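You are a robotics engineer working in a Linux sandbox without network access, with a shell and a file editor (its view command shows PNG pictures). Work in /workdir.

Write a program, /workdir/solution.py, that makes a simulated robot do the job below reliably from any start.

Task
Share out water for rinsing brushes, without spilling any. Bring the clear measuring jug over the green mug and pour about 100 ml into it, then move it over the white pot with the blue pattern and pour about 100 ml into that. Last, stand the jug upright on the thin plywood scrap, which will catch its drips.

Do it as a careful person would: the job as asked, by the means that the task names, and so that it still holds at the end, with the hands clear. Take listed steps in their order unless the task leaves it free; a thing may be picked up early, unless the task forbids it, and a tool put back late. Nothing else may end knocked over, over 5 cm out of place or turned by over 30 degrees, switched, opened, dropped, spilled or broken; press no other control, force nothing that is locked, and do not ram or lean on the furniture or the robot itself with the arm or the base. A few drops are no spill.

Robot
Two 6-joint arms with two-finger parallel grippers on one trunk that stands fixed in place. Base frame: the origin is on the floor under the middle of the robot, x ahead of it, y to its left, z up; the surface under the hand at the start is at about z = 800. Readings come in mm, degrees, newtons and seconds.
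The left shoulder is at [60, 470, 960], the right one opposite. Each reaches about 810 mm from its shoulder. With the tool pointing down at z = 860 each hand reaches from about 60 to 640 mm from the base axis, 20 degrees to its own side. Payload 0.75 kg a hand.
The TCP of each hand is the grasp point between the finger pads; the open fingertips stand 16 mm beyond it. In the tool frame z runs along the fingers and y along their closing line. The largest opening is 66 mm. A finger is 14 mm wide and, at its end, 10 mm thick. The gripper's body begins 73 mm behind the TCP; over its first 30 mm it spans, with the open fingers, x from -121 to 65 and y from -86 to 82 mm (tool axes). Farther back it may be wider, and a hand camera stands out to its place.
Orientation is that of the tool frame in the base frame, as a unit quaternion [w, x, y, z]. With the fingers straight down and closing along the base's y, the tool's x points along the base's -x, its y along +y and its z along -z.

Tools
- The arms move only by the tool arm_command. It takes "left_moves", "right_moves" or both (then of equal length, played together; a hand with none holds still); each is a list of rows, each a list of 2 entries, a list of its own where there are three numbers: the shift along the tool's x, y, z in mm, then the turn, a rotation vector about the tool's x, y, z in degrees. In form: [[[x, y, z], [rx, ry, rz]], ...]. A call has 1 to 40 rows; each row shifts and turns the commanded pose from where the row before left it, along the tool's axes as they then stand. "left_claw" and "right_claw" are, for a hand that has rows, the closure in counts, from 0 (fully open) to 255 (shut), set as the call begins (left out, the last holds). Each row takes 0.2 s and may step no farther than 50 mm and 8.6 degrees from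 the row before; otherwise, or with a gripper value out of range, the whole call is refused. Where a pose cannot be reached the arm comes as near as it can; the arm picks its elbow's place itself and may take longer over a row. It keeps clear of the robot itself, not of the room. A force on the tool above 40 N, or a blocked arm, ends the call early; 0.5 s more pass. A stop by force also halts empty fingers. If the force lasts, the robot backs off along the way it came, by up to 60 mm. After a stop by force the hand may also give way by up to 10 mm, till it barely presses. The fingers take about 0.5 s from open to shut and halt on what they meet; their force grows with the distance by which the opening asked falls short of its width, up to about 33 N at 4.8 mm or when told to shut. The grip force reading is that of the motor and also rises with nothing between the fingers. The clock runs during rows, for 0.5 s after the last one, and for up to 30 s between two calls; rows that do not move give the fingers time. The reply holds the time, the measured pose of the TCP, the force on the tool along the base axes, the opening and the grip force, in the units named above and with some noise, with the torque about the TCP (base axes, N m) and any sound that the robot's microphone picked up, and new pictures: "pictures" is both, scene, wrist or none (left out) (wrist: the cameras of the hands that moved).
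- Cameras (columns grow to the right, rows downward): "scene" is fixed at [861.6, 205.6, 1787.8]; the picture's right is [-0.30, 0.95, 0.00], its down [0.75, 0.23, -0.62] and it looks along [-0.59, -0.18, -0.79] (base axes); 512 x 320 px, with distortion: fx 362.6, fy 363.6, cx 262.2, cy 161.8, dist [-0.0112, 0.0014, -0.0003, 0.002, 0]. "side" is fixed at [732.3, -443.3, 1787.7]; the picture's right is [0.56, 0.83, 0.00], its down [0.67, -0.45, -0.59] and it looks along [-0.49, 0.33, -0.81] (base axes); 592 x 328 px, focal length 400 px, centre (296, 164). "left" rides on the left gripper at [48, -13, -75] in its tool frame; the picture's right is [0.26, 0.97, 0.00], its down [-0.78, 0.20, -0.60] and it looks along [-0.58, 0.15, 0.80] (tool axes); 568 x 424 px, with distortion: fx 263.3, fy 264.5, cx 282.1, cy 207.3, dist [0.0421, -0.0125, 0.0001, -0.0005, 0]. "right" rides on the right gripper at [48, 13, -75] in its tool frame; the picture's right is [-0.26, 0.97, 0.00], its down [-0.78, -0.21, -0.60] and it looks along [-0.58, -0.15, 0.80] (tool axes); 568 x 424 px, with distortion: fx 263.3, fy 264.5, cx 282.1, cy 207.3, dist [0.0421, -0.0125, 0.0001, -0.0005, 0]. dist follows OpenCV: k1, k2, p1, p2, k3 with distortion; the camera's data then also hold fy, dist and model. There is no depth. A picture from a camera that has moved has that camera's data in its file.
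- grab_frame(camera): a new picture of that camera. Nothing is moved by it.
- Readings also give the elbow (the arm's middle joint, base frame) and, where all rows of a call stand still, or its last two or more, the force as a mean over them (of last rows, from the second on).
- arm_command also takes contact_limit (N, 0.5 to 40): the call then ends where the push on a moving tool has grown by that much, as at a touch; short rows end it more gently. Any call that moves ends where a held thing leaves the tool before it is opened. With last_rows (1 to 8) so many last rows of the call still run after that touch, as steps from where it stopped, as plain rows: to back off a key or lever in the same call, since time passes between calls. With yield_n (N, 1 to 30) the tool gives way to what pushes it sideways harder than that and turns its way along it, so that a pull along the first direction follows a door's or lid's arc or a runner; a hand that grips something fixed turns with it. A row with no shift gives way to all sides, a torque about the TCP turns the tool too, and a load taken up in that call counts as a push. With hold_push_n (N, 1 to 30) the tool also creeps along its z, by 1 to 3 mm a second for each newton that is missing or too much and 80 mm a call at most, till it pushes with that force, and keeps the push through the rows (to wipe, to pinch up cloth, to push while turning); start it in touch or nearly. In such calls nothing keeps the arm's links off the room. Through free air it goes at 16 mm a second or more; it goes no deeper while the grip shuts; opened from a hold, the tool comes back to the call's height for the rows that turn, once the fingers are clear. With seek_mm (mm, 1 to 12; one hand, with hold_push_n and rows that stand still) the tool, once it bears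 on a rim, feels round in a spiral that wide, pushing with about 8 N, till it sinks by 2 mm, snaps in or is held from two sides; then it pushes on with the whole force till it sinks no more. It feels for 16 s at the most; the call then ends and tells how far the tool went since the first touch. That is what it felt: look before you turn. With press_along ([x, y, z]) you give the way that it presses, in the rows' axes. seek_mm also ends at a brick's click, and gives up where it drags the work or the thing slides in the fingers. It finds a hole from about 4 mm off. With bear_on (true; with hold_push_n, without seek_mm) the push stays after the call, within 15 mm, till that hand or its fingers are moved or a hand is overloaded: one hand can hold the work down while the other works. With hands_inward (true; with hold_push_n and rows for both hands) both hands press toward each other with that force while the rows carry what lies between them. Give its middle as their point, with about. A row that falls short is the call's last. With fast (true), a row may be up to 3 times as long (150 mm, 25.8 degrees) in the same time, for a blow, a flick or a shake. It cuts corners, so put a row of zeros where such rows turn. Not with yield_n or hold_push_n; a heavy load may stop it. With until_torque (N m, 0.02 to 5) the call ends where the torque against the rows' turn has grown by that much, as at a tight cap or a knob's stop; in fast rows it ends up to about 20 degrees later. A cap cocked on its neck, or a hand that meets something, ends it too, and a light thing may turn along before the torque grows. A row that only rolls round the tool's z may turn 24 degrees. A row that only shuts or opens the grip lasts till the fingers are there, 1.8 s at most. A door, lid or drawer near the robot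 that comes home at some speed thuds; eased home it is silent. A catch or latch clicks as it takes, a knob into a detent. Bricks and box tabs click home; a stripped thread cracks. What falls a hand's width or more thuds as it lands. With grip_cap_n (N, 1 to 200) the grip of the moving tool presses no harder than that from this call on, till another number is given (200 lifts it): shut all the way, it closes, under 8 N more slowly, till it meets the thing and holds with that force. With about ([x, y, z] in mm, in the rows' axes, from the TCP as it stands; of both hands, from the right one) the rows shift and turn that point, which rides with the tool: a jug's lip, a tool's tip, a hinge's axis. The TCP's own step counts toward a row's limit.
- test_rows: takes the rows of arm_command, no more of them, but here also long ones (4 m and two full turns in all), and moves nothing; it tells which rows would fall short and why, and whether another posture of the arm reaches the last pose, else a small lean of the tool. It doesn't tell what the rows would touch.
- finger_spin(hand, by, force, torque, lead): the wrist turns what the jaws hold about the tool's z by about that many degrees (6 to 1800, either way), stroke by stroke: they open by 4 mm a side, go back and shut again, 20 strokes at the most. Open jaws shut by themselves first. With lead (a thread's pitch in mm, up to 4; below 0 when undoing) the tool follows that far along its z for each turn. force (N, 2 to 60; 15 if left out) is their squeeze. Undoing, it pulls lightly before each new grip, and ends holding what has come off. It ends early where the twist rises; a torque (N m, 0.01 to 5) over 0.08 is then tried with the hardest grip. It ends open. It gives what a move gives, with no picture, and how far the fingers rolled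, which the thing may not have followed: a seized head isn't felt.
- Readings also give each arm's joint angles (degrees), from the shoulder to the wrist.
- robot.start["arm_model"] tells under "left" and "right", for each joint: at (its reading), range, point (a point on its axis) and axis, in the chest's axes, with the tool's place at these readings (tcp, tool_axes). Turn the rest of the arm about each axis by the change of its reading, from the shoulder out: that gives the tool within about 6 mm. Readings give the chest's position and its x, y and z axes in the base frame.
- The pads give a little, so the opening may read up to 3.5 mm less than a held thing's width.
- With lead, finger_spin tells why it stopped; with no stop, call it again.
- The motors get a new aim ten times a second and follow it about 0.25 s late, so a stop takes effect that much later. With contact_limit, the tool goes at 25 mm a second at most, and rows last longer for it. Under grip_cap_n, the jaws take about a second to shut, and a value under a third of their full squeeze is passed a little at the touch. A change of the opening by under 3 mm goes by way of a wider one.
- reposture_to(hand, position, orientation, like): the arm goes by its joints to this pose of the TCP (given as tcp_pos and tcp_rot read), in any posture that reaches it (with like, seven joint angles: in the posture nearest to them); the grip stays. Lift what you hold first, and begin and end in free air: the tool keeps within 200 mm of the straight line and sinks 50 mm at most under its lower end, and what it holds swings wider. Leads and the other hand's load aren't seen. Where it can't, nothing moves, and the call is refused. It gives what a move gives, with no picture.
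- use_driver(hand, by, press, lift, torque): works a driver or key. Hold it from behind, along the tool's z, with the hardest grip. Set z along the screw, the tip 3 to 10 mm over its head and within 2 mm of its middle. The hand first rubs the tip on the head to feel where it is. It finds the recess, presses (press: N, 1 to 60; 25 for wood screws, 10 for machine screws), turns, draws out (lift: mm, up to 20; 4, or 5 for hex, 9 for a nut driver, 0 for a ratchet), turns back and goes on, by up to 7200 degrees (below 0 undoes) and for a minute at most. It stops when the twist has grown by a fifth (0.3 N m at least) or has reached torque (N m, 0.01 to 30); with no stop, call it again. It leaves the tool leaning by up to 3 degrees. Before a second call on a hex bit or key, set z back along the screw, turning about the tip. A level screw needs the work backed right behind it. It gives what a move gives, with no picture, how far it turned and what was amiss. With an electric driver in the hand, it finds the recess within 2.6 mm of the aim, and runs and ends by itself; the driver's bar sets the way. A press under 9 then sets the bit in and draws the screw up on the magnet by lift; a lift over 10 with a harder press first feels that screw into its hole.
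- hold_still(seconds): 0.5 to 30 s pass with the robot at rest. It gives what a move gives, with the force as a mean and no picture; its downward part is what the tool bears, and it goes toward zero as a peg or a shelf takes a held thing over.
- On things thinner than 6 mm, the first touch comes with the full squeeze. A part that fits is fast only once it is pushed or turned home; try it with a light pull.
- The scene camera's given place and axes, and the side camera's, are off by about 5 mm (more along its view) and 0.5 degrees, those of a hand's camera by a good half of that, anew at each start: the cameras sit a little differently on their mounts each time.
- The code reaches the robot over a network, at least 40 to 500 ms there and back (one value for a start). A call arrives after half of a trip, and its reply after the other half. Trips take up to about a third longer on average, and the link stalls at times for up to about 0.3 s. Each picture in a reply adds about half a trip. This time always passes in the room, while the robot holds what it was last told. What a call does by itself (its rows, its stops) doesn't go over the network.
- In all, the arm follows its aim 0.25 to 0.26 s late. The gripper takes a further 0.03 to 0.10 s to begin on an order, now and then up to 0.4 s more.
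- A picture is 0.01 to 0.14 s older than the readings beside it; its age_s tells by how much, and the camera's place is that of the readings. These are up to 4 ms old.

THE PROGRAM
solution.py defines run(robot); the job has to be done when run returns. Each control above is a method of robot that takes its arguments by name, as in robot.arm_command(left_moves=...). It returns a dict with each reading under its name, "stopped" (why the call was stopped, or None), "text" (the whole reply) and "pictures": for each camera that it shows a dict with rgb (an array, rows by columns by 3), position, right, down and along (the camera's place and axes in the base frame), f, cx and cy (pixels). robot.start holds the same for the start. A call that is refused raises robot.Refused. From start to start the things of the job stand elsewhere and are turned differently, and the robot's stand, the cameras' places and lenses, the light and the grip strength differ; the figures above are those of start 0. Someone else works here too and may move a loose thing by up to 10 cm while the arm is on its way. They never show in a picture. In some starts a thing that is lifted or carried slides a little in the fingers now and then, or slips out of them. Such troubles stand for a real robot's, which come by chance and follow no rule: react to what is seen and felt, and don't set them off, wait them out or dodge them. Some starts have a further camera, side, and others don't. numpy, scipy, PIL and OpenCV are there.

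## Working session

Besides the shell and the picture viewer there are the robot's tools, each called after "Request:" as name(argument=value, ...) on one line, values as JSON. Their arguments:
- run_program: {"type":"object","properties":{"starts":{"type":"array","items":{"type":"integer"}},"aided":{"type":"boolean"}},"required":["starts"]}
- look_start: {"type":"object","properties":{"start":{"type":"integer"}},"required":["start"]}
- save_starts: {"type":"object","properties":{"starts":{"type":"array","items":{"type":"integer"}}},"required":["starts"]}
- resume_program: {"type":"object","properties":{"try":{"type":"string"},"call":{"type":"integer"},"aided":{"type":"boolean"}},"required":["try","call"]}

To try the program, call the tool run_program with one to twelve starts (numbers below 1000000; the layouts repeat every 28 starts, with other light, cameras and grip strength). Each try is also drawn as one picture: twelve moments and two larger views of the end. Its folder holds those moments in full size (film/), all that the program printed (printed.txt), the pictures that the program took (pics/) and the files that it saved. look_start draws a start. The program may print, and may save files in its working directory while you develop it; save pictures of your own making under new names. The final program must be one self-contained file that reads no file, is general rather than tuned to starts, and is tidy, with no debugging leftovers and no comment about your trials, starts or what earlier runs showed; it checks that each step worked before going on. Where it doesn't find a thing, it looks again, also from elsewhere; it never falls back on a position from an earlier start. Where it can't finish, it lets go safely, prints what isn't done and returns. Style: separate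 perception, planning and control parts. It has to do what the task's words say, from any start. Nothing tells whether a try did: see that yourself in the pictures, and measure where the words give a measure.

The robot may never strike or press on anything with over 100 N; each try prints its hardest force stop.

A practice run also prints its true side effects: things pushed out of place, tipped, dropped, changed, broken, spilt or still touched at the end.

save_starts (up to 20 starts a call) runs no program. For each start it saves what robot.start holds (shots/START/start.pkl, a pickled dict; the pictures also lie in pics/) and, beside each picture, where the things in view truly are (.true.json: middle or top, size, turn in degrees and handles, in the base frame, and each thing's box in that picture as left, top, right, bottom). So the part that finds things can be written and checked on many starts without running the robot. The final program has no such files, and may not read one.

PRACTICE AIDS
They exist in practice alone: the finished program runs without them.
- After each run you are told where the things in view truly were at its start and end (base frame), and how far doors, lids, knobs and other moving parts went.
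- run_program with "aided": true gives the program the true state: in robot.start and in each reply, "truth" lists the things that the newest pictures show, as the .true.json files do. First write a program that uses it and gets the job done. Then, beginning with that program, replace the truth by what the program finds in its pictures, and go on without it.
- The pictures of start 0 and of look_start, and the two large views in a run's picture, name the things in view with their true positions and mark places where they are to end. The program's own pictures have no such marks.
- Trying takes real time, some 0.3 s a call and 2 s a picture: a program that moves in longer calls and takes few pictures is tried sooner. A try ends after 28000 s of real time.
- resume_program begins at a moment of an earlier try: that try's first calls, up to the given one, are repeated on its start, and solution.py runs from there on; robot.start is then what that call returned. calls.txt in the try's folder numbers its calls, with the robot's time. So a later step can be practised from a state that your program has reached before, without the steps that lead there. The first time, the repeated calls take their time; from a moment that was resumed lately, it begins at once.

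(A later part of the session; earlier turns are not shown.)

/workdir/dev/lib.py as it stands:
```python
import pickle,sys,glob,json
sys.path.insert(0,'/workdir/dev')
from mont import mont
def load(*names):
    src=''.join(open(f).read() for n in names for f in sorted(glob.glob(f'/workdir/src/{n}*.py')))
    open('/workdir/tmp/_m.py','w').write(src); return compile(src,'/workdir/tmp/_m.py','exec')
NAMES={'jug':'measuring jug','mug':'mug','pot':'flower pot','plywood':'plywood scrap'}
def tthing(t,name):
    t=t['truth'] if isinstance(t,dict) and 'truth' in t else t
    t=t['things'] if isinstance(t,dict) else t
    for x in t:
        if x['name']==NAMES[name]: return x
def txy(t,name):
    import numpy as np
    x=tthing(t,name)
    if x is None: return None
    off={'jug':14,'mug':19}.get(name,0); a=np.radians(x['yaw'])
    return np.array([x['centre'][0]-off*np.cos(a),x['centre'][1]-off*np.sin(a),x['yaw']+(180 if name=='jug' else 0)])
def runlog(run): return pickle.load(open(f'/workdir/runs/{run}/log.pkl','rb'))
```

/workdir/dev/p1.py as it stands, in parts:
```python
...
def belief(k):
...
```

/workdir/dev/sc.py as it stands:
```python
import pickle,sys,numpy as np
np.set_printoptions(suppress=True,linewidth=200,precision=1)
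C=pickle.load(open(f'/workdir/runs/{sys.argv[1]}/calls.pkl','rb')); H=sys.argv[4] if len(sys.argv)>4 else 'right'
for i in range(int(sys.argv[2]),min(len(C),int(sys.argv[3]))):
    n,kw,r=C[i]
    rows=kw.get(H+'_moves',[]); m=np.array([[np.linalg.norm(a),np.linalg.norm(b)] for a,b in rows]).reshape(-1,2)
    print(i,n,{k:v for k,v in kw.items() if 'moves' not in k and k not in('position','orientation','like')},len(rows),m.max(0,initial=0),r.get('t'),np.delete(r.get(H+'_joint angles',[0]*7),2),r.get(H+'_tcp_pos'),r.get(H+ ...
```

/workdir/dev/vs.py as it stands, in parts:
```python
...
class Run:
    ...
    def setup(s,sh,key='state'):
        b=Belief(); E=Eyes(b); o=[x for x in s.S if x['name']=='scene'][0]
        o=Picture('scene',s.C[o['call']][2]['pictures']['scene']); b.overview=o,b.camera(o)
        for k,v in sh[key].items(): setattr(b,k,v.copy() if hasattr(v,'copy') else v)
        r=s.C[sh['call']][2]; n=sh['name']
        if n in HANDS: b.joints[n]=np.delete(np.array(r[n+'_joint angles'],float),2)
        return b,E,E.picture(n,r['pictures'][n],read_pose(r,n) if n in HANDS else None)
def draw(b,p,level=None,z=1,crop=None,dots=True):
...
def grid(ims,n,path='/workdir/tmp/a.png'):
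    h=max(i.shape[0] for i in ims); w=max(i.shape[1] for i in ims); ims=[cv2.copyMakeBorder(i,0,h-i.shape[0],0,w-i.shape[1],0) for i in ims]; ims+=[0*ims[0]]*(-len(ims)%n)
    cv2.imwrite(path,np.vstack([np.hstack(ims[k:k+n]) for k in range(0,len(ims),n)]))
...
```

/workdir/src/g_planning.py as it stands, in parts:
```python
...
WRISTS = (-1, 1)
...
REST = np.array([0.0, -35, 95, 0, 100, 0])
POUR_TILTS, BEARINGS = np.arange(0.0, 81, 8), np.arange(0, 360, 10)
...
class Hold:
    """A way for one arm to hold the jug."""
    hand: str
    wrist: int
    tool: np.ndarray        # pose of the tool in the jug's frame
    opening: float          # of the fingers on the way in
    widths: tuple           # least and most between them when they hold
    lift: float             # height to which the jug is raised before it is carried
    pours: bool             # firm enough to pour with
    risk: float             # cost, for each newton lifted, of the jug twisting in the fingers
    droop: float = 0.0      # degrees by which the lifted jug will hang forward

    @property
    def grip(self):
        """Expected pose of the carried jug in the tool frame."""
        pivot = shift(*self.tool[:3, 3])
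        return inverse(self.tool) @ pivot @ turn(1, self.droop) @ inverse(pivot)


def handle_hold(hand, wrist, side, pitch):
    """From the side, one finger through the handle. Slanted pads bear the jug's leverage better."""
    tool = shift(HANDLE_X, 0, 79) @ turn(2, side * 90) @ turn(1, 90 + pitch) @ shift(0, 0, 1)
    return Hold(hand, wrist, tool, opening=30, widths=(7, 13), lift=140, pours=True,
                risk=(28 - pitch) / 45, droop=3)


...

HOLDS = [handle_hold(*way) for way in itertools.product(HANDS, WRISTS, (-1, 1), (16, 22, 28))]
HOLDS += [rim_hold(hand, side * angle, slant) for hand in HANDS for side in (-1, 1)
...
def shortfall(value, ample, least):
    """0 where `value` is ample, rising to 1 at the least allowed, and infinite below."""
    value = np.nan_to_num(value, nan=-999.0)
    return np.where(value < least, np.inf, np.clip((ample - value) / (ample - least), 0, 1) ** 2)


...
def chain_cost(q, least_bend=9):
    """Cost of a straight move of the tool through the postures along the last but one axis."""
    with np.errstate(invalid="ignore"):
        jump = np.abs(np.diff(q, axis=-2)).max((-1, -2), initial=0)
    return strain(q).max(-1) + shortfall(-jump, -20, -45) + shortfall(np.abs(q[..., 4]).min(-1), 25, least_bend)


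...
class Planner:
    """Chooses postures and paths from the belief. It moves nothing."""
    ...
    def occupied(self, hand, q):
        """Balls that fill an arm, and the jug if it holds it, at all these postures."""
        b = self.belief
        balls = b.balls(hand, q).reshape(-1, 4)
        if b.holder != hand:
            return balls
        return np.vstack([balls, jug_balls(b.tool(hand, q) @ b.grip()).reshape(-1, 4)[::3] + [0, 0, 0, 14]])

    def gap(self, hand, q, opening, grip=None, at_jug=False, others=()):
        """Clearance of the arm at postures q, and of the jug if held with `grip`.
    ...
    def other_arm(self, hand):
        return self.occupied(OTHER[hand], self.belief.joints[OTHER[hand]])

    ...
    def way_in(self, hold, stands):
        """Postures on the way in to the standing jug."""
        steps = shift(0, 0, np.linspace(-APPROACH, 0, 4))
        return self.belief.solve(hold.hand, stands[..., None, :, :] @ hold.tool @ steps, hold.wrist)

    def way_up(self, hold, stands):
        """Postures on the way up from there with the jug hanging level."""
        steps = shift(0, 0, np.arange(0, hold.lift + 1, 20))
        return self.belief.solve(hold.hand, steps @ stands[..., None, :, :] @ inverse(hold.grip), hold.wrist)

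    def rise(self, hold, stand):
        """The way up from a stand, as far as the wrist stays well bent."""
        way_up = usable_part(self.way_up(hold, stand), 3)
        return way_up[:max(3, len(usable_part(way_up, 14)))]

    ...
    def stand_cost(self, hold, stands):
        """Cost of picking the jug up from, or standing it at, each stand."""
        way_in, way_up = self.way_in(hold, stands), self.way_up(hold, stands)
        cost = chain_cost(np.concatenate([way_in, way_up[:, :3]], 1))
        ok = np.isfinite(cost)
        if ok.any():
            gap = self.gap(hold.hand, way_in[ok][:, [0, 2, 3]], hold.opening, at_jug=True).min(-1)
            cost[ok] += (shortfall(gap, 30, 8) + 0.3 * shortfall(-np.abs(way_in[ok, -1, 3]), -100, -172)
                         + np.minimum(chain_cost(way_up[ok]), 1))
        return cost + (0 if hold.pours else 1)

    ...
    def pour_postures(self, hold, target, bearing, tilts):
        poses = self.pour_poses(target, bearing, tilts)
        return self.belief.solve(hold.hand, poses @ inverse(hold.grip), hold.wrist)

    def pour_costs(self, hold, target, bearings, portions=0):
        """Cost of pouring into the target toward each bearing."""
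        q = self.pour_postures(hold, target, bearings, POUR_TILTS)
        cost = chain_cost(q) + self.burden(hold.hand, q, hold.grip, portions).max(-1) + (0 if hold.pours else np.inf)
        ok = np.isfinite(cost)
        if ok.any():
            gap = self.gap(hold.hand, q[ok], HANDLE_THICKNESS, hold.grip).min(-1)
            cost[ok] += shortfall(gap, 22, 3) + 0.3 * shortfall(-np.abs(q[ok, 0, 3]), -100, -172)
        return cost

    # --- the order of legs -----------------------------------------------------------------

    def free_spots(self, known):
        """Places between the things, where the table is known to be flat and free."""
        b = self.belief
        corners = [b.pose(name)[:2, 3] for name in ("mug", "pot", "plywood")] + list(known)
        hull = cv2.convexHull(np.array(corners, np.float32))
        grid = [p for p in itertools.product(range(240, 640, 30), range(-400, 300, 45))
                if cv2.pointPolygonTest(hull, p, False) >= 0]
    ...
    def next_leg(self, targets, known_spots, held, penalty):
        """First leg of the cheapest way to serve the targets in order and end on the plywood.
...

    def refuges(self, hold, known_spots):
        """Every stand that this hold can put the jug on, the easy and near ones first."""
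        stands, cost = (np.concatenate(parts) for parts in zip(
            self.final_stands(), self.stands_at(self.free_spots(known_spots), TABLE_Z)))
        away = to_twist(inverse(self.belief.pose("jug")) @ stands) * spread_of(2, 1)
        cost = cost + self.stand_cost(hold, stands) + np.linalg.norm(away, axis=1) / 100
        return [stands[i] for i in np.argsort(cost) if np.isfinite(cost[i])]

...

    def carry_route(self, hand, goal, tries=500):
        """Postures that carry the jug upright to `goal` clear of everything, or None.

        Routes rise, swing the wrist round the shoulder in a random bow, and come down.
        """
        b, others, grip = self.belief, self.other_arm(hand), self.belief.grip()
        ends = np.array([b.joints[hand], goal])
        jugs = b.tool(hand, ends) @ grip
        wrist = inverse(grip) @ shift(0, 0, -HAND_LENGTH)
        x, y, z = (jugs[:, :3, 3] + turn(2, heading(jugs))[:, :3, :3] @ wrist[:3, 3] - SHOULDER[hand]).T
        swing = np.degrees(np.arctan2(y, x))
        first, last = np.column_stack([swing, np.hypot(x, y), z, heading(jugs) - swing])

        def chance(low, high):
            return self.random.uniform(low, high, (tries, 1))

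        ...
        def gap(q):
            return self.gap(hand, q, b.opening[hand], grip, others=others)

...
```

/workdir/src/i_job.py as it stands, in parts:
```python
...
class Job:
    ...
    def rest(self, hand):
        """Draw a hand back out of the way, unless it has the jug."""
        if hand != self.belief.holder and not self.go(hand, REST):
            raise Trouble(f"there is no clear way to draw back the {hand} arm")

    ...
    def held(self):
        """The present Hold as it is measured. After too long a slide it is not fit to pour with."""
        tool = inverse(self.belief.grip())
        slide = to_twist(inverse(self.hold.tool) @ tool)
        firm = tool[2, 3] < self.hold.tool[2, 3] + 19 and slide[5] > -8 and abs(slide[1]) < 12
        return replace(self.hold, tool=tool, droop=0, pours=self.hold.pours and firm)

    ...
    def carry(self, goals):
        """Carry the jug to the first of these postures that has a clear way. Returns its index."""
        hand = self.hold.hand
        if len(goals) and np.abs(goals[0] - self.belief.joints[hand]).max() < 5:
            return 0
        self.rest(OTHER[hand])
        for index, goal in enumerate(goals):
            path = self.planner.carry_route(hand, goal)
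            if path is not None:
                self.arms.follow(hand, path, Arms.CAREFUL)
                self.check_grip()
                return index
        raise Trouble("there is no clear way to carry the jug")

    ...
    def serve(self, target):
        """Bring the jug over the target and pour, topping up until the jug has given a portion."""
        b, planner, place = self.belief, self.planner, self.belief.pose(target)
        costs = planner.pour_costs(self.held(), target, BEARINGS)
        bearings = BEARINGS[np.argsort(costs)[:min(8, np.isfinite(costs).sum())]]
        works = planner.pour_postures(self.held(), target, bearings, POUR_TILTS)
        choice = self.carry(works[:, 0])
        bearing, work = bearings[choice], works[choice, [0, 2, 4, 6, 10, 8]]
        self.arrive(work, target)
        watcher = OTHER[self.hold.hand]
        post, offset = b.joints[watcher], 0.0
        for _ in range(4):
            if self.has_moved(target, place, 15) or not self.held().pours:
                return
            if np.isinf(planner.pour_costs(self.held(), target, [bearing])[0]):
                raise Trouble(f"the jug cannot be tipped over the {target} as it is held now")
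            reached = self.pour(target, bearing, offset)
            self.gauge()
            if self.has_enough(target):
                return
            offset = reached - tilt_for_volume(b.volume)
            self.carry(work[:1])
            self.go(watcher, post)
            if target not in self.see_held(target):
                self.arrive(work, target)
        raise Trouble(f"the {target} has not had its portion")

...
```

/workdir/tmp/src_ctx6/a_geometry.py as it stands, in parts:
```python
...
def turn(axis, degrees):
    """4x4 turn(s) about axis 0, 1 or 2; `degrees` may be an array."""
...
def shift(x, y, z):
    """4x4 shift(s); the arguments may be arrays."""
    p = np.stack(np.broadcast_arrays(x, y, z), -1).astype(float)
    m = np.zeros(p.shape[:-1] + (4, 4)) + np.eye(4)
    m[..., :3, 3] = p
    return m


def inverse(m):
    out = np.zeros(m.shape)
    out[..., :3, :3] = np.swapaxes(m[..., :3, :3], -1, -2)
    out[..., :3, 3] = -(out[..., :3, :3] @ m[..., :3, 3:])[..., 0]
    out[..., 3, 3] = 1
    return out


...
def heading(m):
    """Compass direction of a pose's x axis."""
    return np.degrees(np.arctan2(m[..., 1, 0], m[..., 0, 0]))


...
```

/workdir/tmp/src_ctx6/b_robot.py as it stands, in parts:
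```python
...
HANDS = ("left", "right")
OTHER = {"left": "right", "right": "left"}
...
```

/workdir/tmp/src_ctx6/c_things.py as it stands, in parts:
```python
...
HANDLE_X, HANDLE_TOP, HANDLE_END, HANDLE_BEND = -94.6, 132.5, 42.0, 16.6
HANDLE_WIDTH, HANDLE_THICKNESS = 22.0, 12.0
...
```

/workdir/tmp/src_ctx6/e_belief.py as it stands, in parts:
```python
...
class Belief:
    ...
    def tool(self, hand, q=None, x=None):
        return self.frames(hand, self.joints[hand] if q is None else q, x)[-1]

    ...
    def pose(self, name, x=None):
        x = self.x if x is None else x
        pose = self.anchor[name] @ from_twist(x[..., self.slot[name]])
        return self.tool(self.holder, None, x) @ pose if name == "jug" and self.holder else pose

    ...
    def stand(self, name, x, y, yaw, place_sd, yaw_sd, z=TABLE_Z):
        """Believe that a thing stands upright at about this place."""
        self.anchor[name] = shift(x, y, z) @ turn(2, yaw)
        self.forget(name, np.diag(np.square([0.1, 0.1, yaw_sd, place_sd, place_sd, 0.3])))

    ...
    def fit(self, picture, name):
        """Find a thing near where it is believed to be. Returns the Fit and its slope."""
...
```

```bash
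cd /workdir; awk '$1>=108 && $1<=132' runs/034_start67/trace.txt | cut -c1-170; cat dev/vz.py; cd dev; python sc.py 034_start67 108 134
```

```text
 108             obs right mug:0.66/47 jug:0.71/42
 116           obs left mug:0.87/30 jug:0.0/0
 117           obs scene mug:0.9/97 plywood:0.89/70 pot:0.96/60 jug:0.87/109
 118           obs side mug:0.95/97 plywood:0.93/70 pot:0.96/61 jug:0.88/108 | lean 1.0 true 1 err [3, 1, -4] slid [-1, -1, 0, -2, 2, -4]
 119 t=  302 next_leg([pot],[[316.1,-71.6],[330.0,-86.3]],rHw1#held,f) -> Leg(rHw1#held,['pot'],[330, 156, 806, 15],plywood) [1s]
 119 t=  302 serve(pot) !! Trouble: the jug's lip was not seen over the pot [1s] slide=[-1, -1, -4, -4, 1, -9] w=9.5
 119 t=  302   carry(a(4, 6)) -> 0 [0s]
 121 t=  317   arrive(a(6, 6),pot) [1s]
 121 t=  317     post(left,[jug,pot],f,a(6, 6)) -> True [0s]
 125             obs left pot:0.91/49 jug:0.77/110
 126             obs scene mug:0.88/97 plywood:0.9/70 pot:0.96/60 jug:0.83/109
 127             obs side mug:0.94/97 plywood:0.93/70 pot:0.96/62 jug:0.93/108 | lean 1.1 true 1 err [6, 4, -1] slid [0, 0, 0, 2, -2, -2]
 128 t=  330   pour(pot,340,0.0) !! Trouble: the jug's lip was not seen over the pot [1s] vol=211 poured={'mug': 96, 'pot': 0}
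 128 t=  330     tip(pot,340,0,58.0,[22,4.0]) [0s]
 129 t=  337     take_aim(pot,340,58.0) !! Trouble: the jug's lip was not seen over the pot [0s] slide=[-1, -1, -4, -4, 1, -9] w=9.5
 129               obs left pot:0.87/39 jug:0.81/140
 130               obs scene mug:0.88/97 plywood:0.9/70 pot:0.92/58 jug:0.82/90
 131               obs side mug:0.97/97 plywood:0.93/70 pot:0.97/60 jug:0.88/96 | lean 57.6 true 57 err [8, 5, -1] slid [-1, 0, 0, -3, 0, -3]
 132 t=  338     upright(a(21, 6)) [0s]
# vz.py RUN calls... : zoomed crops around the jug, plain and with believed edges (before the update)
from vs import *
R=Run(sys.argv[1]); ims=[]; ims2=[]
for c in sys.argv[2:]:
    key='after' if c.endswith('a') else 'state'; c=int(c.rstrip('a'))
    sh=[x for x in R.S if x['call']==c and x['kind']=='obs'][-1]; b,E,p=R.setup(sh,key)
    d=np.linalg.norm(b.relation(p,'jug')[0][:3,3]); z=max(1,min(5,300/(260*p.focal[0]/d)))
    a=draw(b,p,None,z,330,False); a2=draw(b,p,None,z,330)
    cv2.putText(a,f"{c} {p.name} {d:.0f}",(5,20),0,.6,(0,255,0),2); ims.append(a); ims2.append(a2)
n=4; out=[]
for k in range(0,len(ims),n):
    pad=[0*ims[0]]*(n-len(ims[k:k+n])); out+=ims[k:k+n]+pad+ims2[k:k+n]+pad
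grid(out,n)
108 arm_command {'pictures': 'wrist'} 1 [0. 0.] 280.5 [ 85.3  36.6  87.8 -68.6  71.7 122.1] [276.3, 0.6, 902.8] [-0.2, 0.9, 4.3] 30.0  
109 arm_command {} 11 [6.1 0.2] 284.1 [ 81.1  39.2  86.1 -70.3  67.9 121.7] [310.3, 3.3, 887.2] [-3.5, -13.4, 3.2] 30.0  
110 arm_command {} 9 [4.6 0.2] 286.7 [ 79.4  40.7  85.  -71.4  66.2 121.6] [324.8, 5.3, 879.4] [-6.4, -12.8, 5.4] 30.0  
111 arm_command {} 3 [4.9 0.6] 288.2 [ 79.3  40.7  85.5 -72.4  66.  122.3] [326.9, 4.9, 879.0] [-2.2, 4.6, 4.4] 30.0  
112 arm_command {'right_claw': 255} 5 [0. 0.] 290.2 [ 79.2  40.7  85.7 -72.8  65.9 121.6] [327.9, 4.3, 878.5] [-2.4, -2.1, 5.2] 9.8  
113 arm_command {} 6 [1.7 0.3] 292.3 [ 79.2  40.7  85.7 -72.9  65.8 121.2] [328.4, 4.3, 878.5] [-3.3, 6.3, 2.0] 9.7  
114 arm_command {} 13 [8.6 0.5] 295.8 [ 79.   39.8  83.9 -71.1  68.4 115.3] [330.5, 2.4, 895.2] [-0.1, -1.4, -12.3] 9.2  
115 arm_command {} 21 [7.6 0.1] 300.8 [ 79.1  29.7  77.  -65.7  74.4  98.5] [329.8, 4.3, 1013.8] [0.8, 1.1, -12.4] 9.2  
116 arm_command {'pictures': 'wrist'} 0 [0. 0.] 301.9 [ 79.1  29.7  76.9 -65.7  74.4  98.5] [329.8, 4.2, 1014.4] [2.2, 2.0, -11.7] 9.2  
117 grab_frame {'camera': 'scene'} 0 [0. 0.] None [0 0 0 0 0 0] None None None  
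118 grab_frame {'camera': 'side'} 0 [0. 0.] None [0 0 0 0 0 0] None None None  
119 arm_command {} 26 [20.9  3.1] 310.6 [ 34.2  -5.   95.7 -15.4  27.3  15.6] [494.8, -203.5, 1170.0] [13.5, 11.7, 2.7] 9.2  
120 arm_command {} 26 [25.6  3.4] 316.6 [  11.7  -28.7  143.8   73.5   51.8 -102.3] [297.1, -267.6, 1031.9] [-1.4, 0.3, 3.4] 9.2  
121 arm_command {'left_claw': 0} 0 [0. 0.] 318.7 [  11.6  -28.7  143.9   73.5   51.7 -102.3] [296.8, -267.7, 1031.2] [-1.1, -0.6, 2.7] 9.2  
122 arm_command {} 0 [0. 0.] 324.3 [  11.6  -28.6  144.    73.6   51.7 -102.3] [296.6, -267.8, 1030.1] [-2.2, -0.6, 1.2] 9.2  
123 reposture_to {'hand': 'left'} 0 [0. 0.] 325.8 [  11.6  -28.6  144.    73.6   51.5 -102.3] [297.1, -268.1, 1029.8] [2.7, -1.9, 0.4] 9.2  
124 arm_command {} 0 [0. 0.] 329.5 [  11.6  -28.6  144.1   73.6   51.4 -102.3] [296.9, -268.4, 1029.1] [1.0, -2.1, 0.3] 9.2  
125 arm_command {'pictures': 'wrist'} 0 [0. 0.] 330.5 [  11.6  -28.6  144.2   73.6   51.4 -102.3] [296.8, -268.4, 1028.9] [0.0, -2.3, -0.8] 9.2  
126 grab_frame {'camera': 'scene'} 0 [0. 0.] None [0 0 0 0 0 0] None None None  
127 grab_frame {'camera': 'side'} 0 [0. 0.] None [0 0 0 0 0 0] None None None  
128 arm_command {} 21 [10.5  3.7] 337.2 [ -3.5  -0.5 120.6  74.5  88.3 -60.4] [366.2, -295.8, 1061.2] [-5.8, 1.7, -1.6] 9.5  
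129 arm_command {'pictures': 'wrist'} 0 [0. 0.] 338.2 [ -3.5  -0.5 120.5  74.5  88.3 -60.4] [366.4, -296.0, 1061.2] [-7.6, 2.2, -0.8] 9.5  
130 grab_frame {'camera': 'scene'} 0 [0. 0.] None [0 0 0 0 0 0] None None None  
131 grab_frame {'camera': 'side'} 0 [0. 0.] None [0 0 0 0 0 0] None None None  
132 arm_command {} 21 [10.4  3.7] 344.9 [  10.8  -29.7  144.3   74.4   51.9 -104. ] [297.5, -270.7, 1035.4] [11.6, -0.1, -1.9] 9.5  
133 arm_command {} 0 [0. 0.] 349.4 [  10.8  -29.8  144.5   74.4   51.9 -104. ] [296.4, -270.8, 1034.7] [10.2, 0.5, -4.7] 9.5  
```

```bash
cd /workdir/dev; cat vs.py; python vz.py 034_start67 125a 129a 140a 185a
```

```text
# vs.py RUN [calls...] : list shots, or draw them with the believed edges
from lib import *
exec(load('a','b','c','d_','e_','f_','g_','h_'))
np.set_printoptions(suppress=True,linewidth=200,precision=1)
class Run:
    def __init__(s,run):
        s.C=pickle.load(open(f'/workdir/runs/{run}/calls.pkl','rb')); s.S=pickle.load(open(f'/workdir/runs/{run}/shots.pkl','rb'))
    def setup(s,sh,key='state'):
        b=Belief(); E=Eyes(b); o=[x for x in s.S if x['name']=='scene'][0]
        o=Picture('scene',s.C[o['call']][2]['pictures']['scene']); b.overview=o,b.camera(o)
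        for k,v in sh[key].items(): setattr(b,k,v.copy() if hasattr(v,'copy') else v)
        r=s.C[sh['call']][2]; n=sh['name']
        if n in HANDS: b.joints[n]=np.delete(np.array(r[n+'_joint angles'],float),2)
        return b,E,E.picture(n,r['pictures'][n],read_pose(r,n) if n in HANDS else None)
def draw(b,p,level=None,z=1,crop=None,dots=True):
    im=cv2.resize(p.rgb[...,::-1],None,fx=z,fy=z,interpolation=cv2.INTER_CUBIC).copy()
    for n in b.anchor:
        pose=b.relation(p,n)[0]
        for col,e in [((0,255,255),None)]+([((255,0,255),water_edges(level,b.pose(n)[2,:3])[::3])] if n=='jug' and level else []):
            v=b.view(p,n,pose,b.pose(n),b.blockers(p,n),e)
            for px,c in zip(v.pixels,v.contrast):
                if dots: cv2.circle(im,tuple(np.rint((px+.5)*z-.5).astype(int).tolist()),0 if z<2 else 1,col if c>.6 else (0,0,255) if e is None else col,-1)
    if crop:
        c=p.project(apply(b.relation(p,'jug')[0],np.array([[0,0,60.]])))[0]*z; im=cv2.getRectSubPix(im,(crop,crop),tuple(c.tolist()))
    return im
def grid(ims,n,path='/workdir/tmp/a.png'):
    h=max(i.shape[0] for i in ims); w=max(i.shape[1] for i in ims); ims=[cv2.copyMakeBorder(i,0,h-i.shape[0],0,w-i.shape[1],0) for i in ims]; ims+=[0*ims[0]]*(-len(ims)%n)
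    cv2.imwrite(path,np.vstack([np.hstack(ims[k:k+n]) for k in range(0,len(ims),n)]))
if __name__=='__main__':
    R=Run(sys.argv[1])
    if len(sys.argv)==2:
        for sh in R.S: print(sh['call'],sh['name'],*((sh['focus'],sh['seen']) if sh['kind']=='obs' else ('LEVEL',sh.get('volume'))))
    else:
        ims=[]
        for c in map(int,sys.argv[2:]):
            sh=[x for x in R.S if x['call']==c][-1]; b,E,p=R.setup(sh,'after' if 'after' in sh else 'state'); im=draw(b,p,sh.get('volume') and level_of_volume(sh['volume']))
            cv2.putText(im,str(c),(5,20),0,.7,(0,255,0),2); ims.append(im)
        grid(ims,2 if len(ims)<5 else 3)
```

View /workdir/tmp/a.png

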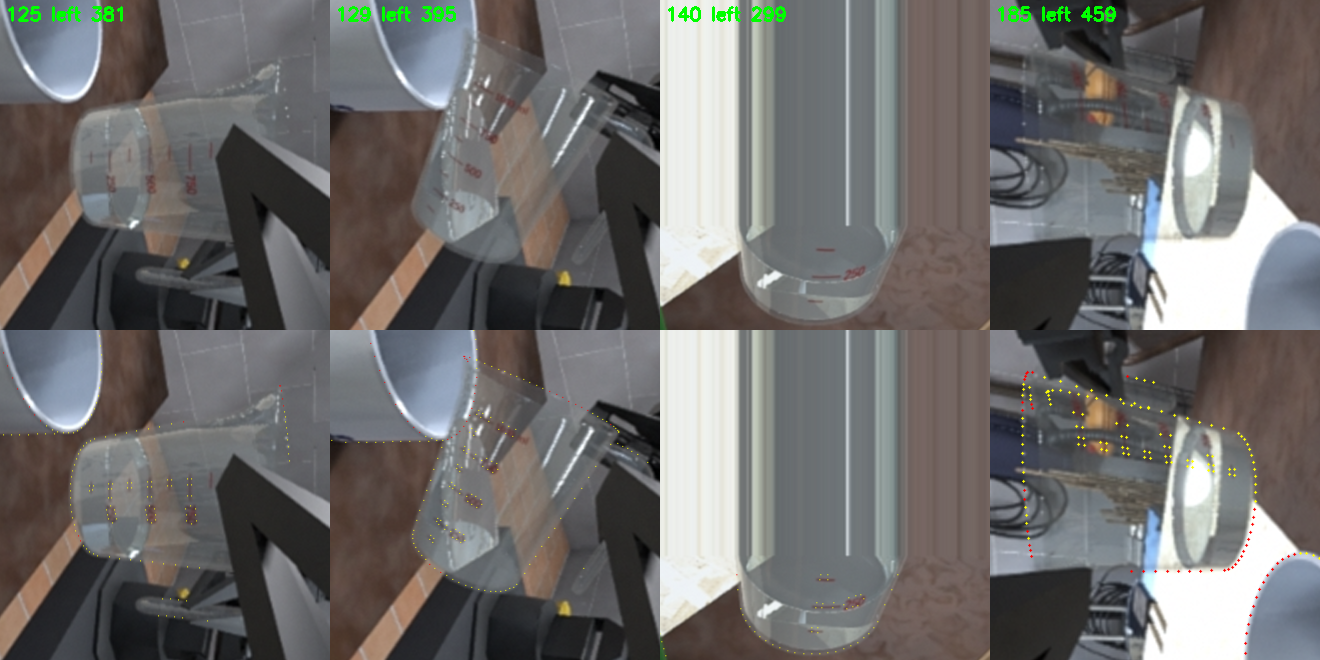

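```bash
cd /workdir/dev; cat > o1.py <<'E'
from vs import *
ims=[]
for run,calls in (('033_start71',[45,86,134,219]),('032_start71',[45,100,148]),('033_start64',None)):
    R=Run(run)
    if calls is None:
        calls=[s['call']+1 for s in R.S if s['name']=='side' and s['state']['holder'] and R.C[s['call']+1][1].get('pictures')][:5]
    for c in calls:
        sh=[x for x in R.S if x['call']<c and x['kind']=='obs'][-1]
        n=sh['after']['holder']
        if n not in R.C[c][2].get('pictures',{}): print('no',run,c); continue
        b,E,p=R.setup({**sh,'call':c,'name':n},'after'); f=b.fit(p,'jug')[0]
        print(run,c,n,round(f.share,2),round(f.expected),f.twist)
        ims.append(draw(b,p))
grid([cv2.resize(i,None,fx=.8,fy=.8) for i in ims[:9]],3)
E
python o1.py
```

```text
033_start71 45 right 0.74 25 [ 0.2 -0.1 -0.3 -0.4 -0.1 -0.6]
033_start71 86 right 0.54 22 [ 0.1  0.2  0.1 -1.6  0.1 -0.7]
033_start71 134 right 0.83 64 [-0.3 -0.5  0.1 -2.3  2.6 -5.9]
033_start71 219 right 0.78 32 [-0.   0.3  0.   0.   1.  -0.7]
no 032_start71 45
no 032_start71 100
no 032_start71 148
033_start64 45 right 0.61 6 [ 0.1 -0.1 -0.  -0.3 -0.6  0.5]
033_start64 89 right 0.51 7 [ 0.1  0.3  0.1 -0.3 -1.1 -0.5]
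033_start64 134 right 0.53 7 [ 0.   0.2 -0.   1.6 -1.1 -0.3]
033_start64 178 right 0.59 7 [ 0.  -0.1 -0.   0.7 -0.6 -0.7]
033_start64 223 right 0.46 6 [ 0.1  0.   0.1  0.  -1.4 -0.8]
```

View /workdir/tmp/a.png

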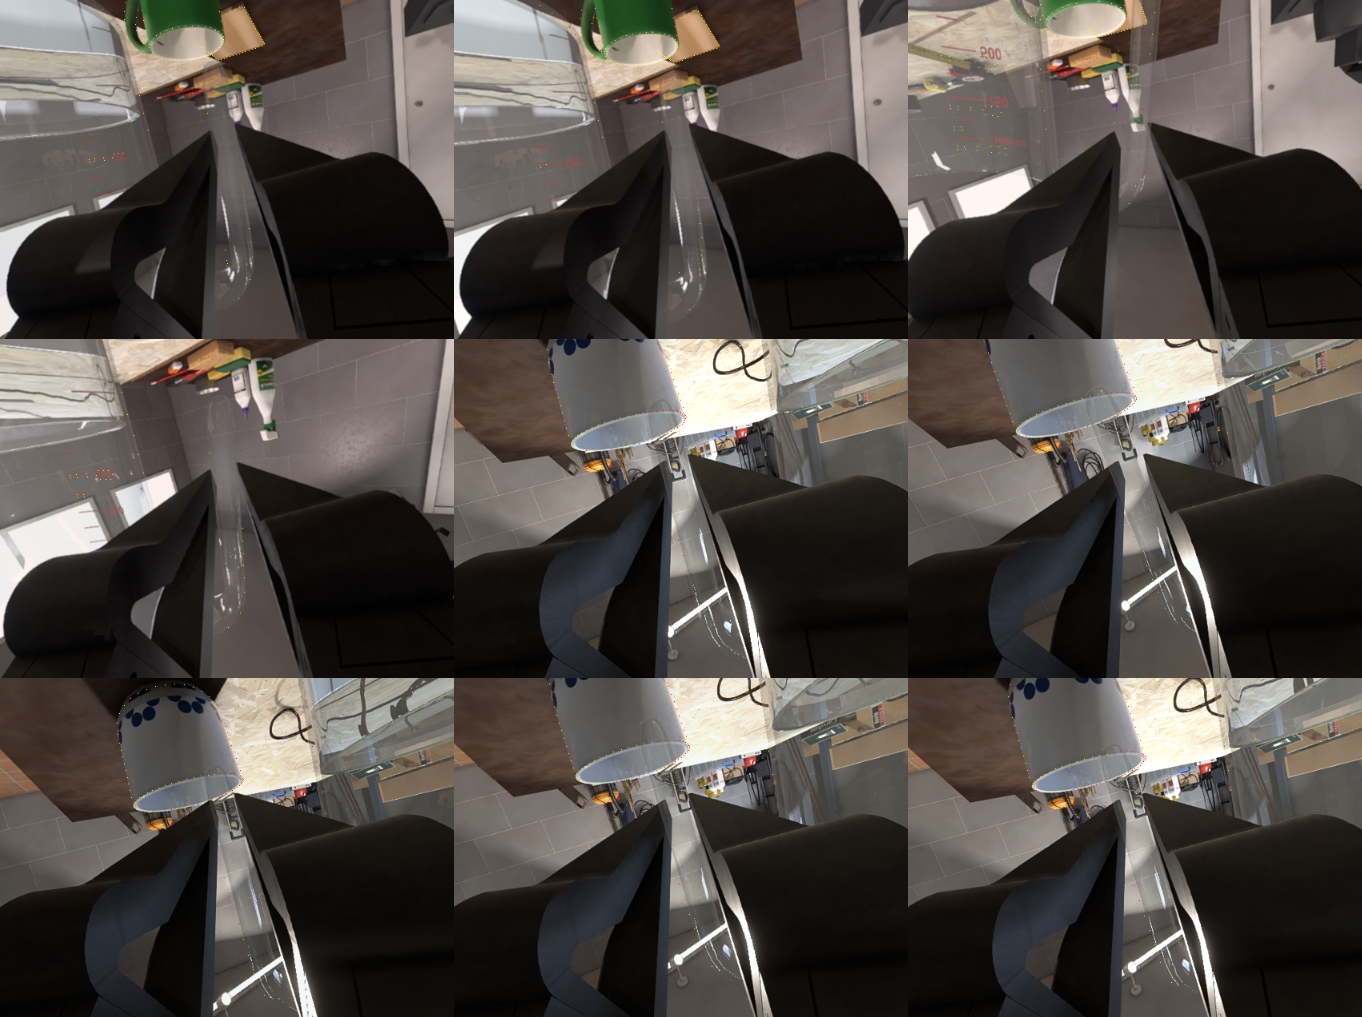

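```bash
cd /workdir/dev; cat > o2.py <<'E'
from vs import *
R=Run('034_start74'); sh=[x for x in R.S if x['call']==168][-1]; b,E,p=R.setup(sh,'after')
b.joints['left']=REST.copy()
P=Planner(b); h=replace(HOLDS[17],tool=inverse(b.grip()),droop=0)
print(b.joints['right'])
costs=P.pour_costs(h,'pot',BEARINGS); o=np.argsort(costs)[:8]; print(BEARINGS[o],costs[o])
W=P.pour_postures(h,'pot',BEARINGS[o],POUR_TILTS); print(W[:,0]); print(W[0])
for w in W: print(P.carry_route('right',w[0],3000) is not None)
E
python o2.py; grep -h "slide=" ../runs/034*/trace.txt ../runs/023*/trace.txt | grep "pick_up\|serve" | sed 's/.*slide=//' | awk '{print $6}' | tr -d ']' | sort -n | uniq -c | tr '\n' ';'
```

```text
[  40.5   11.1  104.3 -103.4  -42.9   77.2]
[260 250 240 230 220 210 200 270] [0.9 0.9 0.9 0.9 0.9 1.2 1.7 2.6]
[[ 64.5   1.6 115.3 110.8 -66.4 -73.6]
 [ 59.1   8.4 106.3 113.1 -71.1 -74.2]
 [ 53.8  14.8  97.2 115.2 -76.1 -75. ]
 [ 48.5  20.8  88.1 117.  -81.4 -76. ]
 [ 43.3  26.6  78.8 118.5 -87.1 -77.1]
 [ 38.1  32.1  69.6 119.6 -93.  -78.2]
 [ 32.9  37.3  60.5 120.3 -99.  -79.3]
 [ 70.   -5.8 124.1 108.8 -62.2 -73.6]]
[[ 64.5   1.6 115.3 110.8 -66.4 -73.6]
 [ 63.8  -2.8 115.9 111.1 -63.6 -70.2]
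 [ 62.8  -7.3 117.1 111.1 -60.4 -66.3]
 [ 61.5 -12.  119.  110.8 -56.9 -61.9]
 [ 59.8 -16.  124.  107.6 -51.9 -52.8]
 [ 57.5 -19.3 131.5 100.5 -46.1 -38.9]
 [ 55.6 -21.1 137.1  91.7 -42.  -23.6]
 [ 53.  -23.5 142.1  82.  -38.8  -8.2]
 [ 49.7 -28.4 144.8  76.5 -35.2   1. ]
 [ 45.4 -33.8 146.9  71.1 -30.7  10. ]
 [ 39.7 -38.9 149.1  62.5 -25.6  22.5]]
False
False
False
False
False
False
False
False
      1 -16;      1 -11;      1 -9;      3 -7;      1 -6;      4 -5;      6 -4;      5 -3;     12 -2;      9 -1;     10 0;     13 1;      7 2;      1 4;
```

```bash
cd /workdir; python - <<'E'
p='src/g_planning.py'; s=open(p).read()
s=s.replace('''    def carry_route(self, hand, goal, tries=500):
        """Postures that carry the jug upright to `goal` clear of everything, or None.

        Routes rise, swing the wrist round the shoulder in a random bow, and come down.
        """
        b, others, grip = self.belief, self.other_arm(hand), self.belief.grip()
        ends = np.array([b.joints[hand], goal])
''','''    def carry_route(self, hold, start, goal, tries=500):
        """Postures that carry the jug upright to `goal` clear of everything, or None.

        Routes rise, swing the wrist round the shoulder in a random bow, and come down.
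        The other arm is taken to be at rest.
        """
        b, hand, grip = self.belief, hold.hand, hold.grip
        others, ends = self.occupied(OTHER[hand], REST), np.array([start, goal])
''')
s=s.replace("            return self.gap(hand, q, b.opening[hand], grip, others=others)","            return self.gap(hand, q, HANDLE_THICKNESS, grip, others=others)")
s=s.replace('''    # --- the order of legs ---''','''    def pour_choices(self, hold, target, portions=0):
        """The best few bearings for pouring into the target, and the postures at each tilt for each."""
        costs = self.pour_costs(hold, target, BEARINGS, portions)
        bearings = BEARINGS[np.argsort(costs)[:min(8, np.isfinite(costs).sum())]]
        return bearings, self.pour_postures(hold, target, bearings, POUR_TILTS)

    # --- the order of legs ---''')
s=s.replace('''    def refuges(self''','''    def blocked_move(self, leg):
        """The first target or place of a leg, from picking up on, to which no way is found; else None."""
        hold = leg.hold
        moves = [(target, self.pour_choices(hold, target, stage)[1][:, 0]) for stage, target in enumerate(leg.targets)]
        q = self.rise(hold, self.belief.pose("jug"))[-1]
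        for move, goals in moves + [(leg.place, self.rise(hold, leg.stand)[:1:-1])]:
            q = next((goal for goal in goals if self.carry_route(hold, q, goal) is not None), None)
            if q is None:
                return move
        return None

    def refuges(self''')
open(p,'w').write(s)
p='src/i_job.py'; s=open(p).read()
s=s.replace("path = self.planner.carry_route(hand, goal)","path = self.planner.carry_route(self.held(), self.belief.joints[hand], goal)")
s=s.replace('''        costs = planner.pour_costs(self.held(), target, BEARINGS)
        bearings = BEARINGS[np.argsort(costs)[:min(8, np.isfinite(costs).sum())]]
        works = planner.pour_postures(self.held(), target, bearings, POUR_TILTS)
''','''        bearings, works = planner.pour_choices(self.held(), target)
''')
open(p,'w').write(s)
E
cat > dev/p2.py <<'E'
from p1 import *
def study(k,seed=None):
    b=belief(k)
    if seed is not None:
        r=np.random.default_rng(seed); n=['jug','mug','pot','plywood'][seed%4]; p=b.pose(n)
        for _ in range(50):
            a=r.uniform(0,6.3); d=r.uniform(40,100); xy=p[:2,3]+d*np.array([np.cos(a),np.sin(a)])
            R={'jug':75,'mug':55,'pot':85,'plywood':80}
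            if xy[0]>280 and all(math.dist(xy,b.pose(o)[:2,3])>R[n]+R[o]+5 for o in R if o!=n): break
        b.stand(n,*xy,heading(p)+r.uniform(-20,20),1,1)
    P=Planner(b); targets=['mug','pot']; spots=[tuple(b.pose('jug')[:2,3])]; out=[]
    for _ in range(6):
        leg=P.next_leg(targets,spots,None,lambda *a:0)
        if leg is None: return out+['NONE']
        h=leg.hold; t0=time.time(); m=P.blocked_move(leg)
        out.append(f"{h.hand[0]}{h.wrist:+d}{'H%d'%round(np.degrees(np.arcsin(-h.tool[2,2]))) if h.pours else 'R'}{''.join(t[0] for t in leg.targets)}"+('' if m is None else '!!'+(m if isinstance(m,str) else 'spot')))
        targets=targets[len(leg.targets):]; b.volume-=100*len(leg.targets)
        if leg.place=='plywood': return out
        b.stand('jug',*leg.stand[:2,3],heading(leg.stand),1,1); spots.append(leg.place)
    return out+['LOOP']
if __name__=='__main__':
    for seed in eval(sys.argv[1]):
        print(seed,' | '.join(f"{k}:"+','.join(study(k,None if seed is None else seed*29+k)) for k in range(28)),flush=True)
E
cd dev; time python p2.py "[None,1,2]"
```

```text
None 0:r+1H28mp | 1:r+1H22mp | 2:r-1H16mp | 3:r+1R,r+1H28mp,l-1H28!!plywood | 4:r-1H22mp,l-1H28 | 5:r-1H28mp!!pot | 6:r+1H28,l+1H28m,r+1H28p | 7:r-1H22mp,l-1H28 | 8:r+1H28,l+1H28m,r+1H28p | 9:r+1H28mp,l+1H28 | 10:r+1R,r+1H28mp | 11:l+1H28m,r+1H28p | 12:r+1H28,l+1H28m,r+1H28p | 13:r+1R,l+1H28m,r+1H28p | 14:r-1H28mp | 15:r-1H22mp,l-1H28 | 16:l+1H28m,r+1H28p | 17:r-1H22mp | 18:r+1H28,l-1H28m,r-1H28p!!pot | 19:r+1H28mp | 20:r-1H28mp!!pot,l-1H28 | 21:r+1H16mp | 22:r+1H28,l+1H28m,r+1H28p,l-1H28 | 23:r+1H28mp,l-1H22 | 24:r+1H22mp,l+1H28 | 25:r-1H28mp!!mug | 26:r-1H28,l+1H28m,r+1H28p | 27:r+1H28mp
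1 0:r+1H28mp | 1:r+1H22mp | 2:r-1H16mp | 3:NONE | 4:r-1H22mp,l+1H28 | 5:r+1R,r+1H28mp | 6:r+1H28,l+1H28m,r+1H28p | 7:r-1H22mp,l-1H28 | 8:r+1H28,l+1H28m,r+1H28p | 9:r+1H28mp,l+1H28 | 10:r+1R,r-1H22mp | 11:r+1H22mp | 12:r+1H28,l+1H28m,r+1H28p | 13:r+1R,l+1H28m,r+1H28p | 14:r-1H28mp | 15:r-1H28mp!!mug,l-1H28 | 16:r+1H28mp | 17:r-1H22mp | 18:r+1H28,l-1H28m,r-1H28p!!pot | 19:r+1H28mp | 20:r-1H28mp!!pot,l-1H28 | 21:r+1H16mp | 22:r+1H28,l+1H28m,r+1H28p,l-1H28 | 23:r+1R,r+1H28mp | 24:r+1H22mp,l+1H28 | 25:r-1H28mp!!mug | 26:r+1H28,l-1H28m,r+1H28p | 27:r+1H28mp!!mug
2 0:r+1R,r-1H28mp | 1:r+1H22mp | 2:r-1H16mp | 3:r+1R,r+1H28mp,l+1H28 | 4:r-1H16mp,l+1H28 | 5:r-1H28mp!!pot | 6:r+1H28,l+1H28m,r+1H28p | 7:l+1H28m,r+1H28p,l+1H28 | 8:r+1H28,l+1H28m,r+1H28p | 9:r+1H28mp,l+1H28 | 10:r+1R,r+1H28mp | 11:r+1H28mp | 12:r+1H28,l-1H28m!!mug,r+1H28p | 13:r+1R,l+1H28m,r+1H28p | 14:r-1H28mp | 15:r-1H28mp,l-1H28 | 16:l+1H28m,r+1H28p | 17:r-1H22mp,l-1H28 | 18:r+1R,l+1H28m,r-1H28p | 19:r+1H28mp | 20:r+1R,r-1H28mp!!mug,l+1H28 | 21:r+1H16mp | 22:r+1R,l+1H28m,r+1H28p,l-1H28 | 23:r+1H28mp,l-1H28!!plywood | 24:r+1H28mp,l+1H28 | 25:r-1H28mp!!mug | 26:l+1H28m,r+1H28p | 27:r+1H22mp
real	2m42.135s
user	2m35.350s
sys	0m6.903s
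```

```bash
cd /workdir/dev; cat > p3.py <<'E'
from p2 import *
orig=Planner.blocked_move
def bm(self,leg):
    hold=leg.hold
    moves = [(target, self.pour_choices(hold, target, stage)[1][:, 0]) for stage, target in enumerate(leg.targets)]
    q = self.rise(hold, self.belief.pose("jug"))[-1]; s=[f"{q[3]:.0f}/{q[4]:.0f}"]
    for move, goals in moves + [(leg.place, self.rise(hold, leg.stand)[:1:-1])]:
        i = next((i for i,goal in enumerate(goals) if self.carry_route(hold, q, goal) is not None), None)
        q=goals[i or 0]; s.append(f"{q[3]:.0f}/{q[4]:.0f}"+('X' if i is None else f'#{i}' if i else ''))
    if hold.wrist<0 or any('X' in x for x in s): print('   ',hold.wrist,round(np.degrees(np.arcsin(-hold.tool[2,2]))),s)
Planner.blocked_move=bm
for k in (2,3,4,5,7,14,15,17,18,20,22,23,25,26): print(k); study(k)
study(27,29+27)
E
python p3.py | tr '\n' ' ' | sed 's/\] \([0-9]\)/]\n\1/g'
```

```text
2     -1 16 ['70/-32', '-52/-20', '90/-61', '-96/-56']
3     -1 28 ['134/-32', '-111/-68X']
4     -1 22 ['-76/-25', '-78/-17', '-84/-35', '-94/-48']     -1 28 ['-113/-37', '-110/-64']
5     -1 28 ['56/-15', '99/-23', '-113/-71X', '100/-53#4']
7     -1 22 ['46/-16', '-73/-25', '-86/-27', '-90/-49']     -1 28 ['-120/-27', '-106/-55']
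14     -1 28 ['-97/-37', '-93/-22', '-108/-39#3', '-112/-62']
15     -1 22 ['-49/-16', '-81/-36', '-73/-25', '-95/-54']     -1 28 ['-123/-35', '-106/-58']
17     -1 22 ['-46/-18', '-85/-41', '102/-59', '-113/-42#1']
18     -1 28 ['117/-30', '118/-50#3', '-74/-27#4']     -1 28 ['-97/-32', '111/-66X', '-94/-36#4']
20     -1 28 ['-91/-26', '-95/-29', '110/-64X', '-85/-40#3']     -1 28 ['-111/-28', '-111/-69']
22     -1 28 ['-104/-43', '-113/-72']
23     -1 22 ['124/-34', '-97/-62#1']
25     -1 28 ['-90/-21', '93/-34X', '105/-21#1', '119/-69']
26     -1 28 ['115/-73', '111/-27']     1 28 ['-46/120', '-88/22X', '-76/36', '-66/73'] 
```

```bash
cd /workdir; python - <<'E'
p='src/g_planning.py'; s=open(p).read()
i=s.index('    def blocked_move'); j=s.index('    def refuges(self')
open('dev/blocked.py','w').write('class _B:\n'+s[i:j]+'Planner.blocked_move=_B.blocked_move\n')
s=s[:i]+s[j:]
s=s.replace('''    droop: float = 0.0      # degrees by which the lifted jug will hang forward
''','''    droop: float = 0.0      # degrees by which the lifted jug will hang forward
    twist: int = 0          # side to which the forearm has to stay twisted, if any
''')
s=s.replace('''        return inverse(self.tool) @ pivot @ turn(1, self.droop) @ inverse(pivot)

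''','''        return inverse(self.tool) @ pivot @ turn(1, self.droop) @ inverse(pivot)

    def twist_cost(self, q):
        twist = self.twist * q[..., 3] if self.twist else np.abs(q[..., 3])
        return np.where(twist < 0, np.inf, 0.3 * shortfall(-twist, -100, -172))

''')
s=s.replace('''def handle_hold(hand, wrist, side, pitch):
    """From the side, one finger through the handle. Slanted pads bear the jug's leverage better."""
    tool = shift(HANDLE_X, 0, 79) @ turn(2, side * 90) @ turn(1, 90 + pitch) @ shift(0, 0, 1)
    return Hold(hand, wrist, tool, opening=30, widths=(7, 13), lift=140, pours=True,
                risk=(28 - pitch) / 45, droop=3)
''','''def handle_holds(hand, wrist, side, pitch):
    """From the side, one finger through the handle. Steep pads bear the jug's leverage best.

    With a steep hand and the wrist bent up, the forearm cannot twist over without tipping the jug.
    """
    tool = shift(HANDLE_X, 0, 79) @ turn(2, side * 90) @ turn(1, 90 + pitch) @ shift(0, 0, 1)
    return [Hold(hand, wrist, tool, opening=30, widths=(7, 13), lift=140, pours=True, risk=(28 - pitch) / 45,
                 droop=3, twist=twist) for twist in ((-1, 1) if wrist < 0 and pitch > 25 else (0,))]
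''')
s=s.replace("HOLDS = [handle_hold(*way) for way in itertools.product(HANDS, WRISTS, (-1, 1), (16, 22, 28))]","HOLDS = [hold for way in itertools.product(HANDS, WRISTS, (-1, 1), (16, 22, 28)) for hold in handle_holds(*way)]")
s=s.replace('''            cost[ok] += (shortfall(gap, 30, 8) + 0.3 * shortfall(-np.abs(way_in[ok, -1, 3]), -100, -172)
                         + np.minimum(chain_cost(way_up[ok]), 1))''','''            cost[ok] += shortfall(gap, 30, 8) + hold.twist_cost(way_in[ok, -1]) + np.minimum(chain_cost(way_up[ok]), 1)''')
s=s.replace("shortfall(gap, 22, 3) + 0.3 * shortfall(-np.abs(q[ok, 0, 3]), -100, -172)","shortfall(gap, 22, 3) + hold.twist_cost(q[ok, 0])")
open(p,'w').write(s)
E
cd dev; sed -i 's/^def study/exec(open("blocked.py").read())\ndef study/' p2.py; (python p2.py "[None,1]" > ../tmp/o1.txt & python p2.py "[2,3]" > ../tmp/o2.txt; wait); cat ../tmp/o1.txt ../tmp/o2.txt
```

```text
None 0:r+1H28mp | 1:r+1H22mp | 2:r-1H16mp | 3:r+1R,r+1H28mp,l-1H28 | 4:r-1H22mp,l-1H28 | 5:r-1H28,r-1H22mp | 6:r+1H28,l+1H28m,r+1H28p | 7:r-1H22mp,l-1H28 | 8:r+1H28,l+1H28m,r+1H28p | 9:r+1H28mp,l+1H28 | 10:r+1R,r+1H28mp | 11:l+1H28m,r+1H28p | 12:r+1H28,l+1H28m,r+1H28p | 13:r+1R,l+1H28m,r+1H28p | 14:r+1H28mp | 15:r-1H22mp,l-1H28 | 16:l+1H28m,r+1H28p | 17:r-1H22mp | 18:r+1H28,l+1H28m,r-1H28p | 19:r+1H28mp | 20:r-1H22mp,l-1H28 | 21:r+1H16mp | 22:r+1H28,l+1H28m,r+1H28p,l-1H28 | 23:r+1H28mp,l-1H22 | 24:r+1H22mp,l+1H28 | 25:r-1H22mp | 26:r-1H28,l+1H28m,r+1H28p | 27:r+1H28mp
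1 0:r+1H28mp | 1:r+1H22mp | 2:r-1H16mp | 3:NONE | 4:r-1H22mp,l+1H28 | 5:r+1R,r+1H28mp | 6:r+1H28,l+1H28m,r+1H28p | 7:r-1H22mp,l-1H28 | 8:r+1H28,l+1H28m,r+1H28p | 9:r+1H28mp,l+1H28 | 10:r+1R,r-1H22mp | 11:r+1H22mp | 12:r+1H28,l+1H28m,r+1H28p | 13:r+1R,l+1H28m,r+1H28p | 14:r+1H28mp | 15:r+1H28mp,l-1H28 | 16:r+1H28mp | 17:r-1H22mp | 18:r+1H28,l+1H28m,r-1H22p | 19:r+1H28mp | 20:r-1H22mp,l-1H28 | 21:r+1H16mp | 22:r+1H28,l+1H28m,r+1H28p,l-1H28 | 23:r+1R,r+1H28mp | 24:r+1H22mp,l+1H28 | 25:r-1H22mp | 26:r+1H28,l+1H28m,r+1H28p | 27:r+1H28mp!!mug
2 0:r+1R,r+1H28mp | 1:r+1H22mp | 2:r-1H16mp | 3:r+1R,r+1H28mp,l+1H28 | 4:r-1H16mp,l+1H28 | 5:r-1H28,r-1H22mp | 6:r+1H28,l+1H28m,r+1H28p | 7:l+1H28m,r+1H28p,l+1H28 | 8:r+1H28,l+1H28m,r+1H28p | 9:r+1H28mp,l+1H28 | 10:r+1R,r+1H28mp | 11:r+1H28mp | 12:r+1H28,l+1H28m,r+1H28p | 13:r+1R,l+1H28m,r+1H28p | 14:r-1H28mp | 15:r-1H28mp,l-1H28 | 16:l+1H28m,r+1H28p | 17:r-1H22mp,l-1H28 | 18:r+1R,l+1H28m,r-1H28p | 19:r+1H28mp | 20:r+1R,r-1H22mp,l-1H28 | 21:r+1H16mp | 22:r+1R,l+1H28m,r+1H28p,l-1H28 | 23:r+1H28mp,l+1H28 | 24:r+1H28mp,l+1H28 | 25:r-1H22mp | 26:l+1H28m,r+1H28p | 27:r+1H22mp
3 0:r+1H28mp | 1:r+1H22mp | 2:r+1R,r+1H28mp | 3:r+1R,r+1H28mp,l-1H28 | 4:r-1H22mp,l+1H28 | 5:r+1R,r-1H22mp | 6:r+1H28,l+1H28m,r+1H28p | 7:r-1H22mp,l-1H28 | 8:r+1H28,l+1H28m,r+1H28p | 9:r+1H28mp,l-1H28 | 10:r+1R,r+1H28mp | 11:l+1H28m,r+1H28p | 12:r+1H28,l+1H28m,r+1H28p | 13:r+1H28,l+1H28m,r+1H28p | 14:r+1H28mp | 15:r-1H22mp,l-1H28 | 16:l+1H28m,r+1H28p | 17:r-1H22mp | 18:r+1H28,l+1H28m,r-1H28p | 19:r+1H28mp | 20:r-1H22mp | 21:r+1H16mp!!mug | 22:r+1H28,l+1H28m,r+1H28p,l-1H28 | 23:r+1H28mp,l+1H28 | 24:r+1H22mp,l+1H28 | 25:r+1H28mp | 26:r+1H28,l+1H28m,r+1H28p | 27:r+1H28mp
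```

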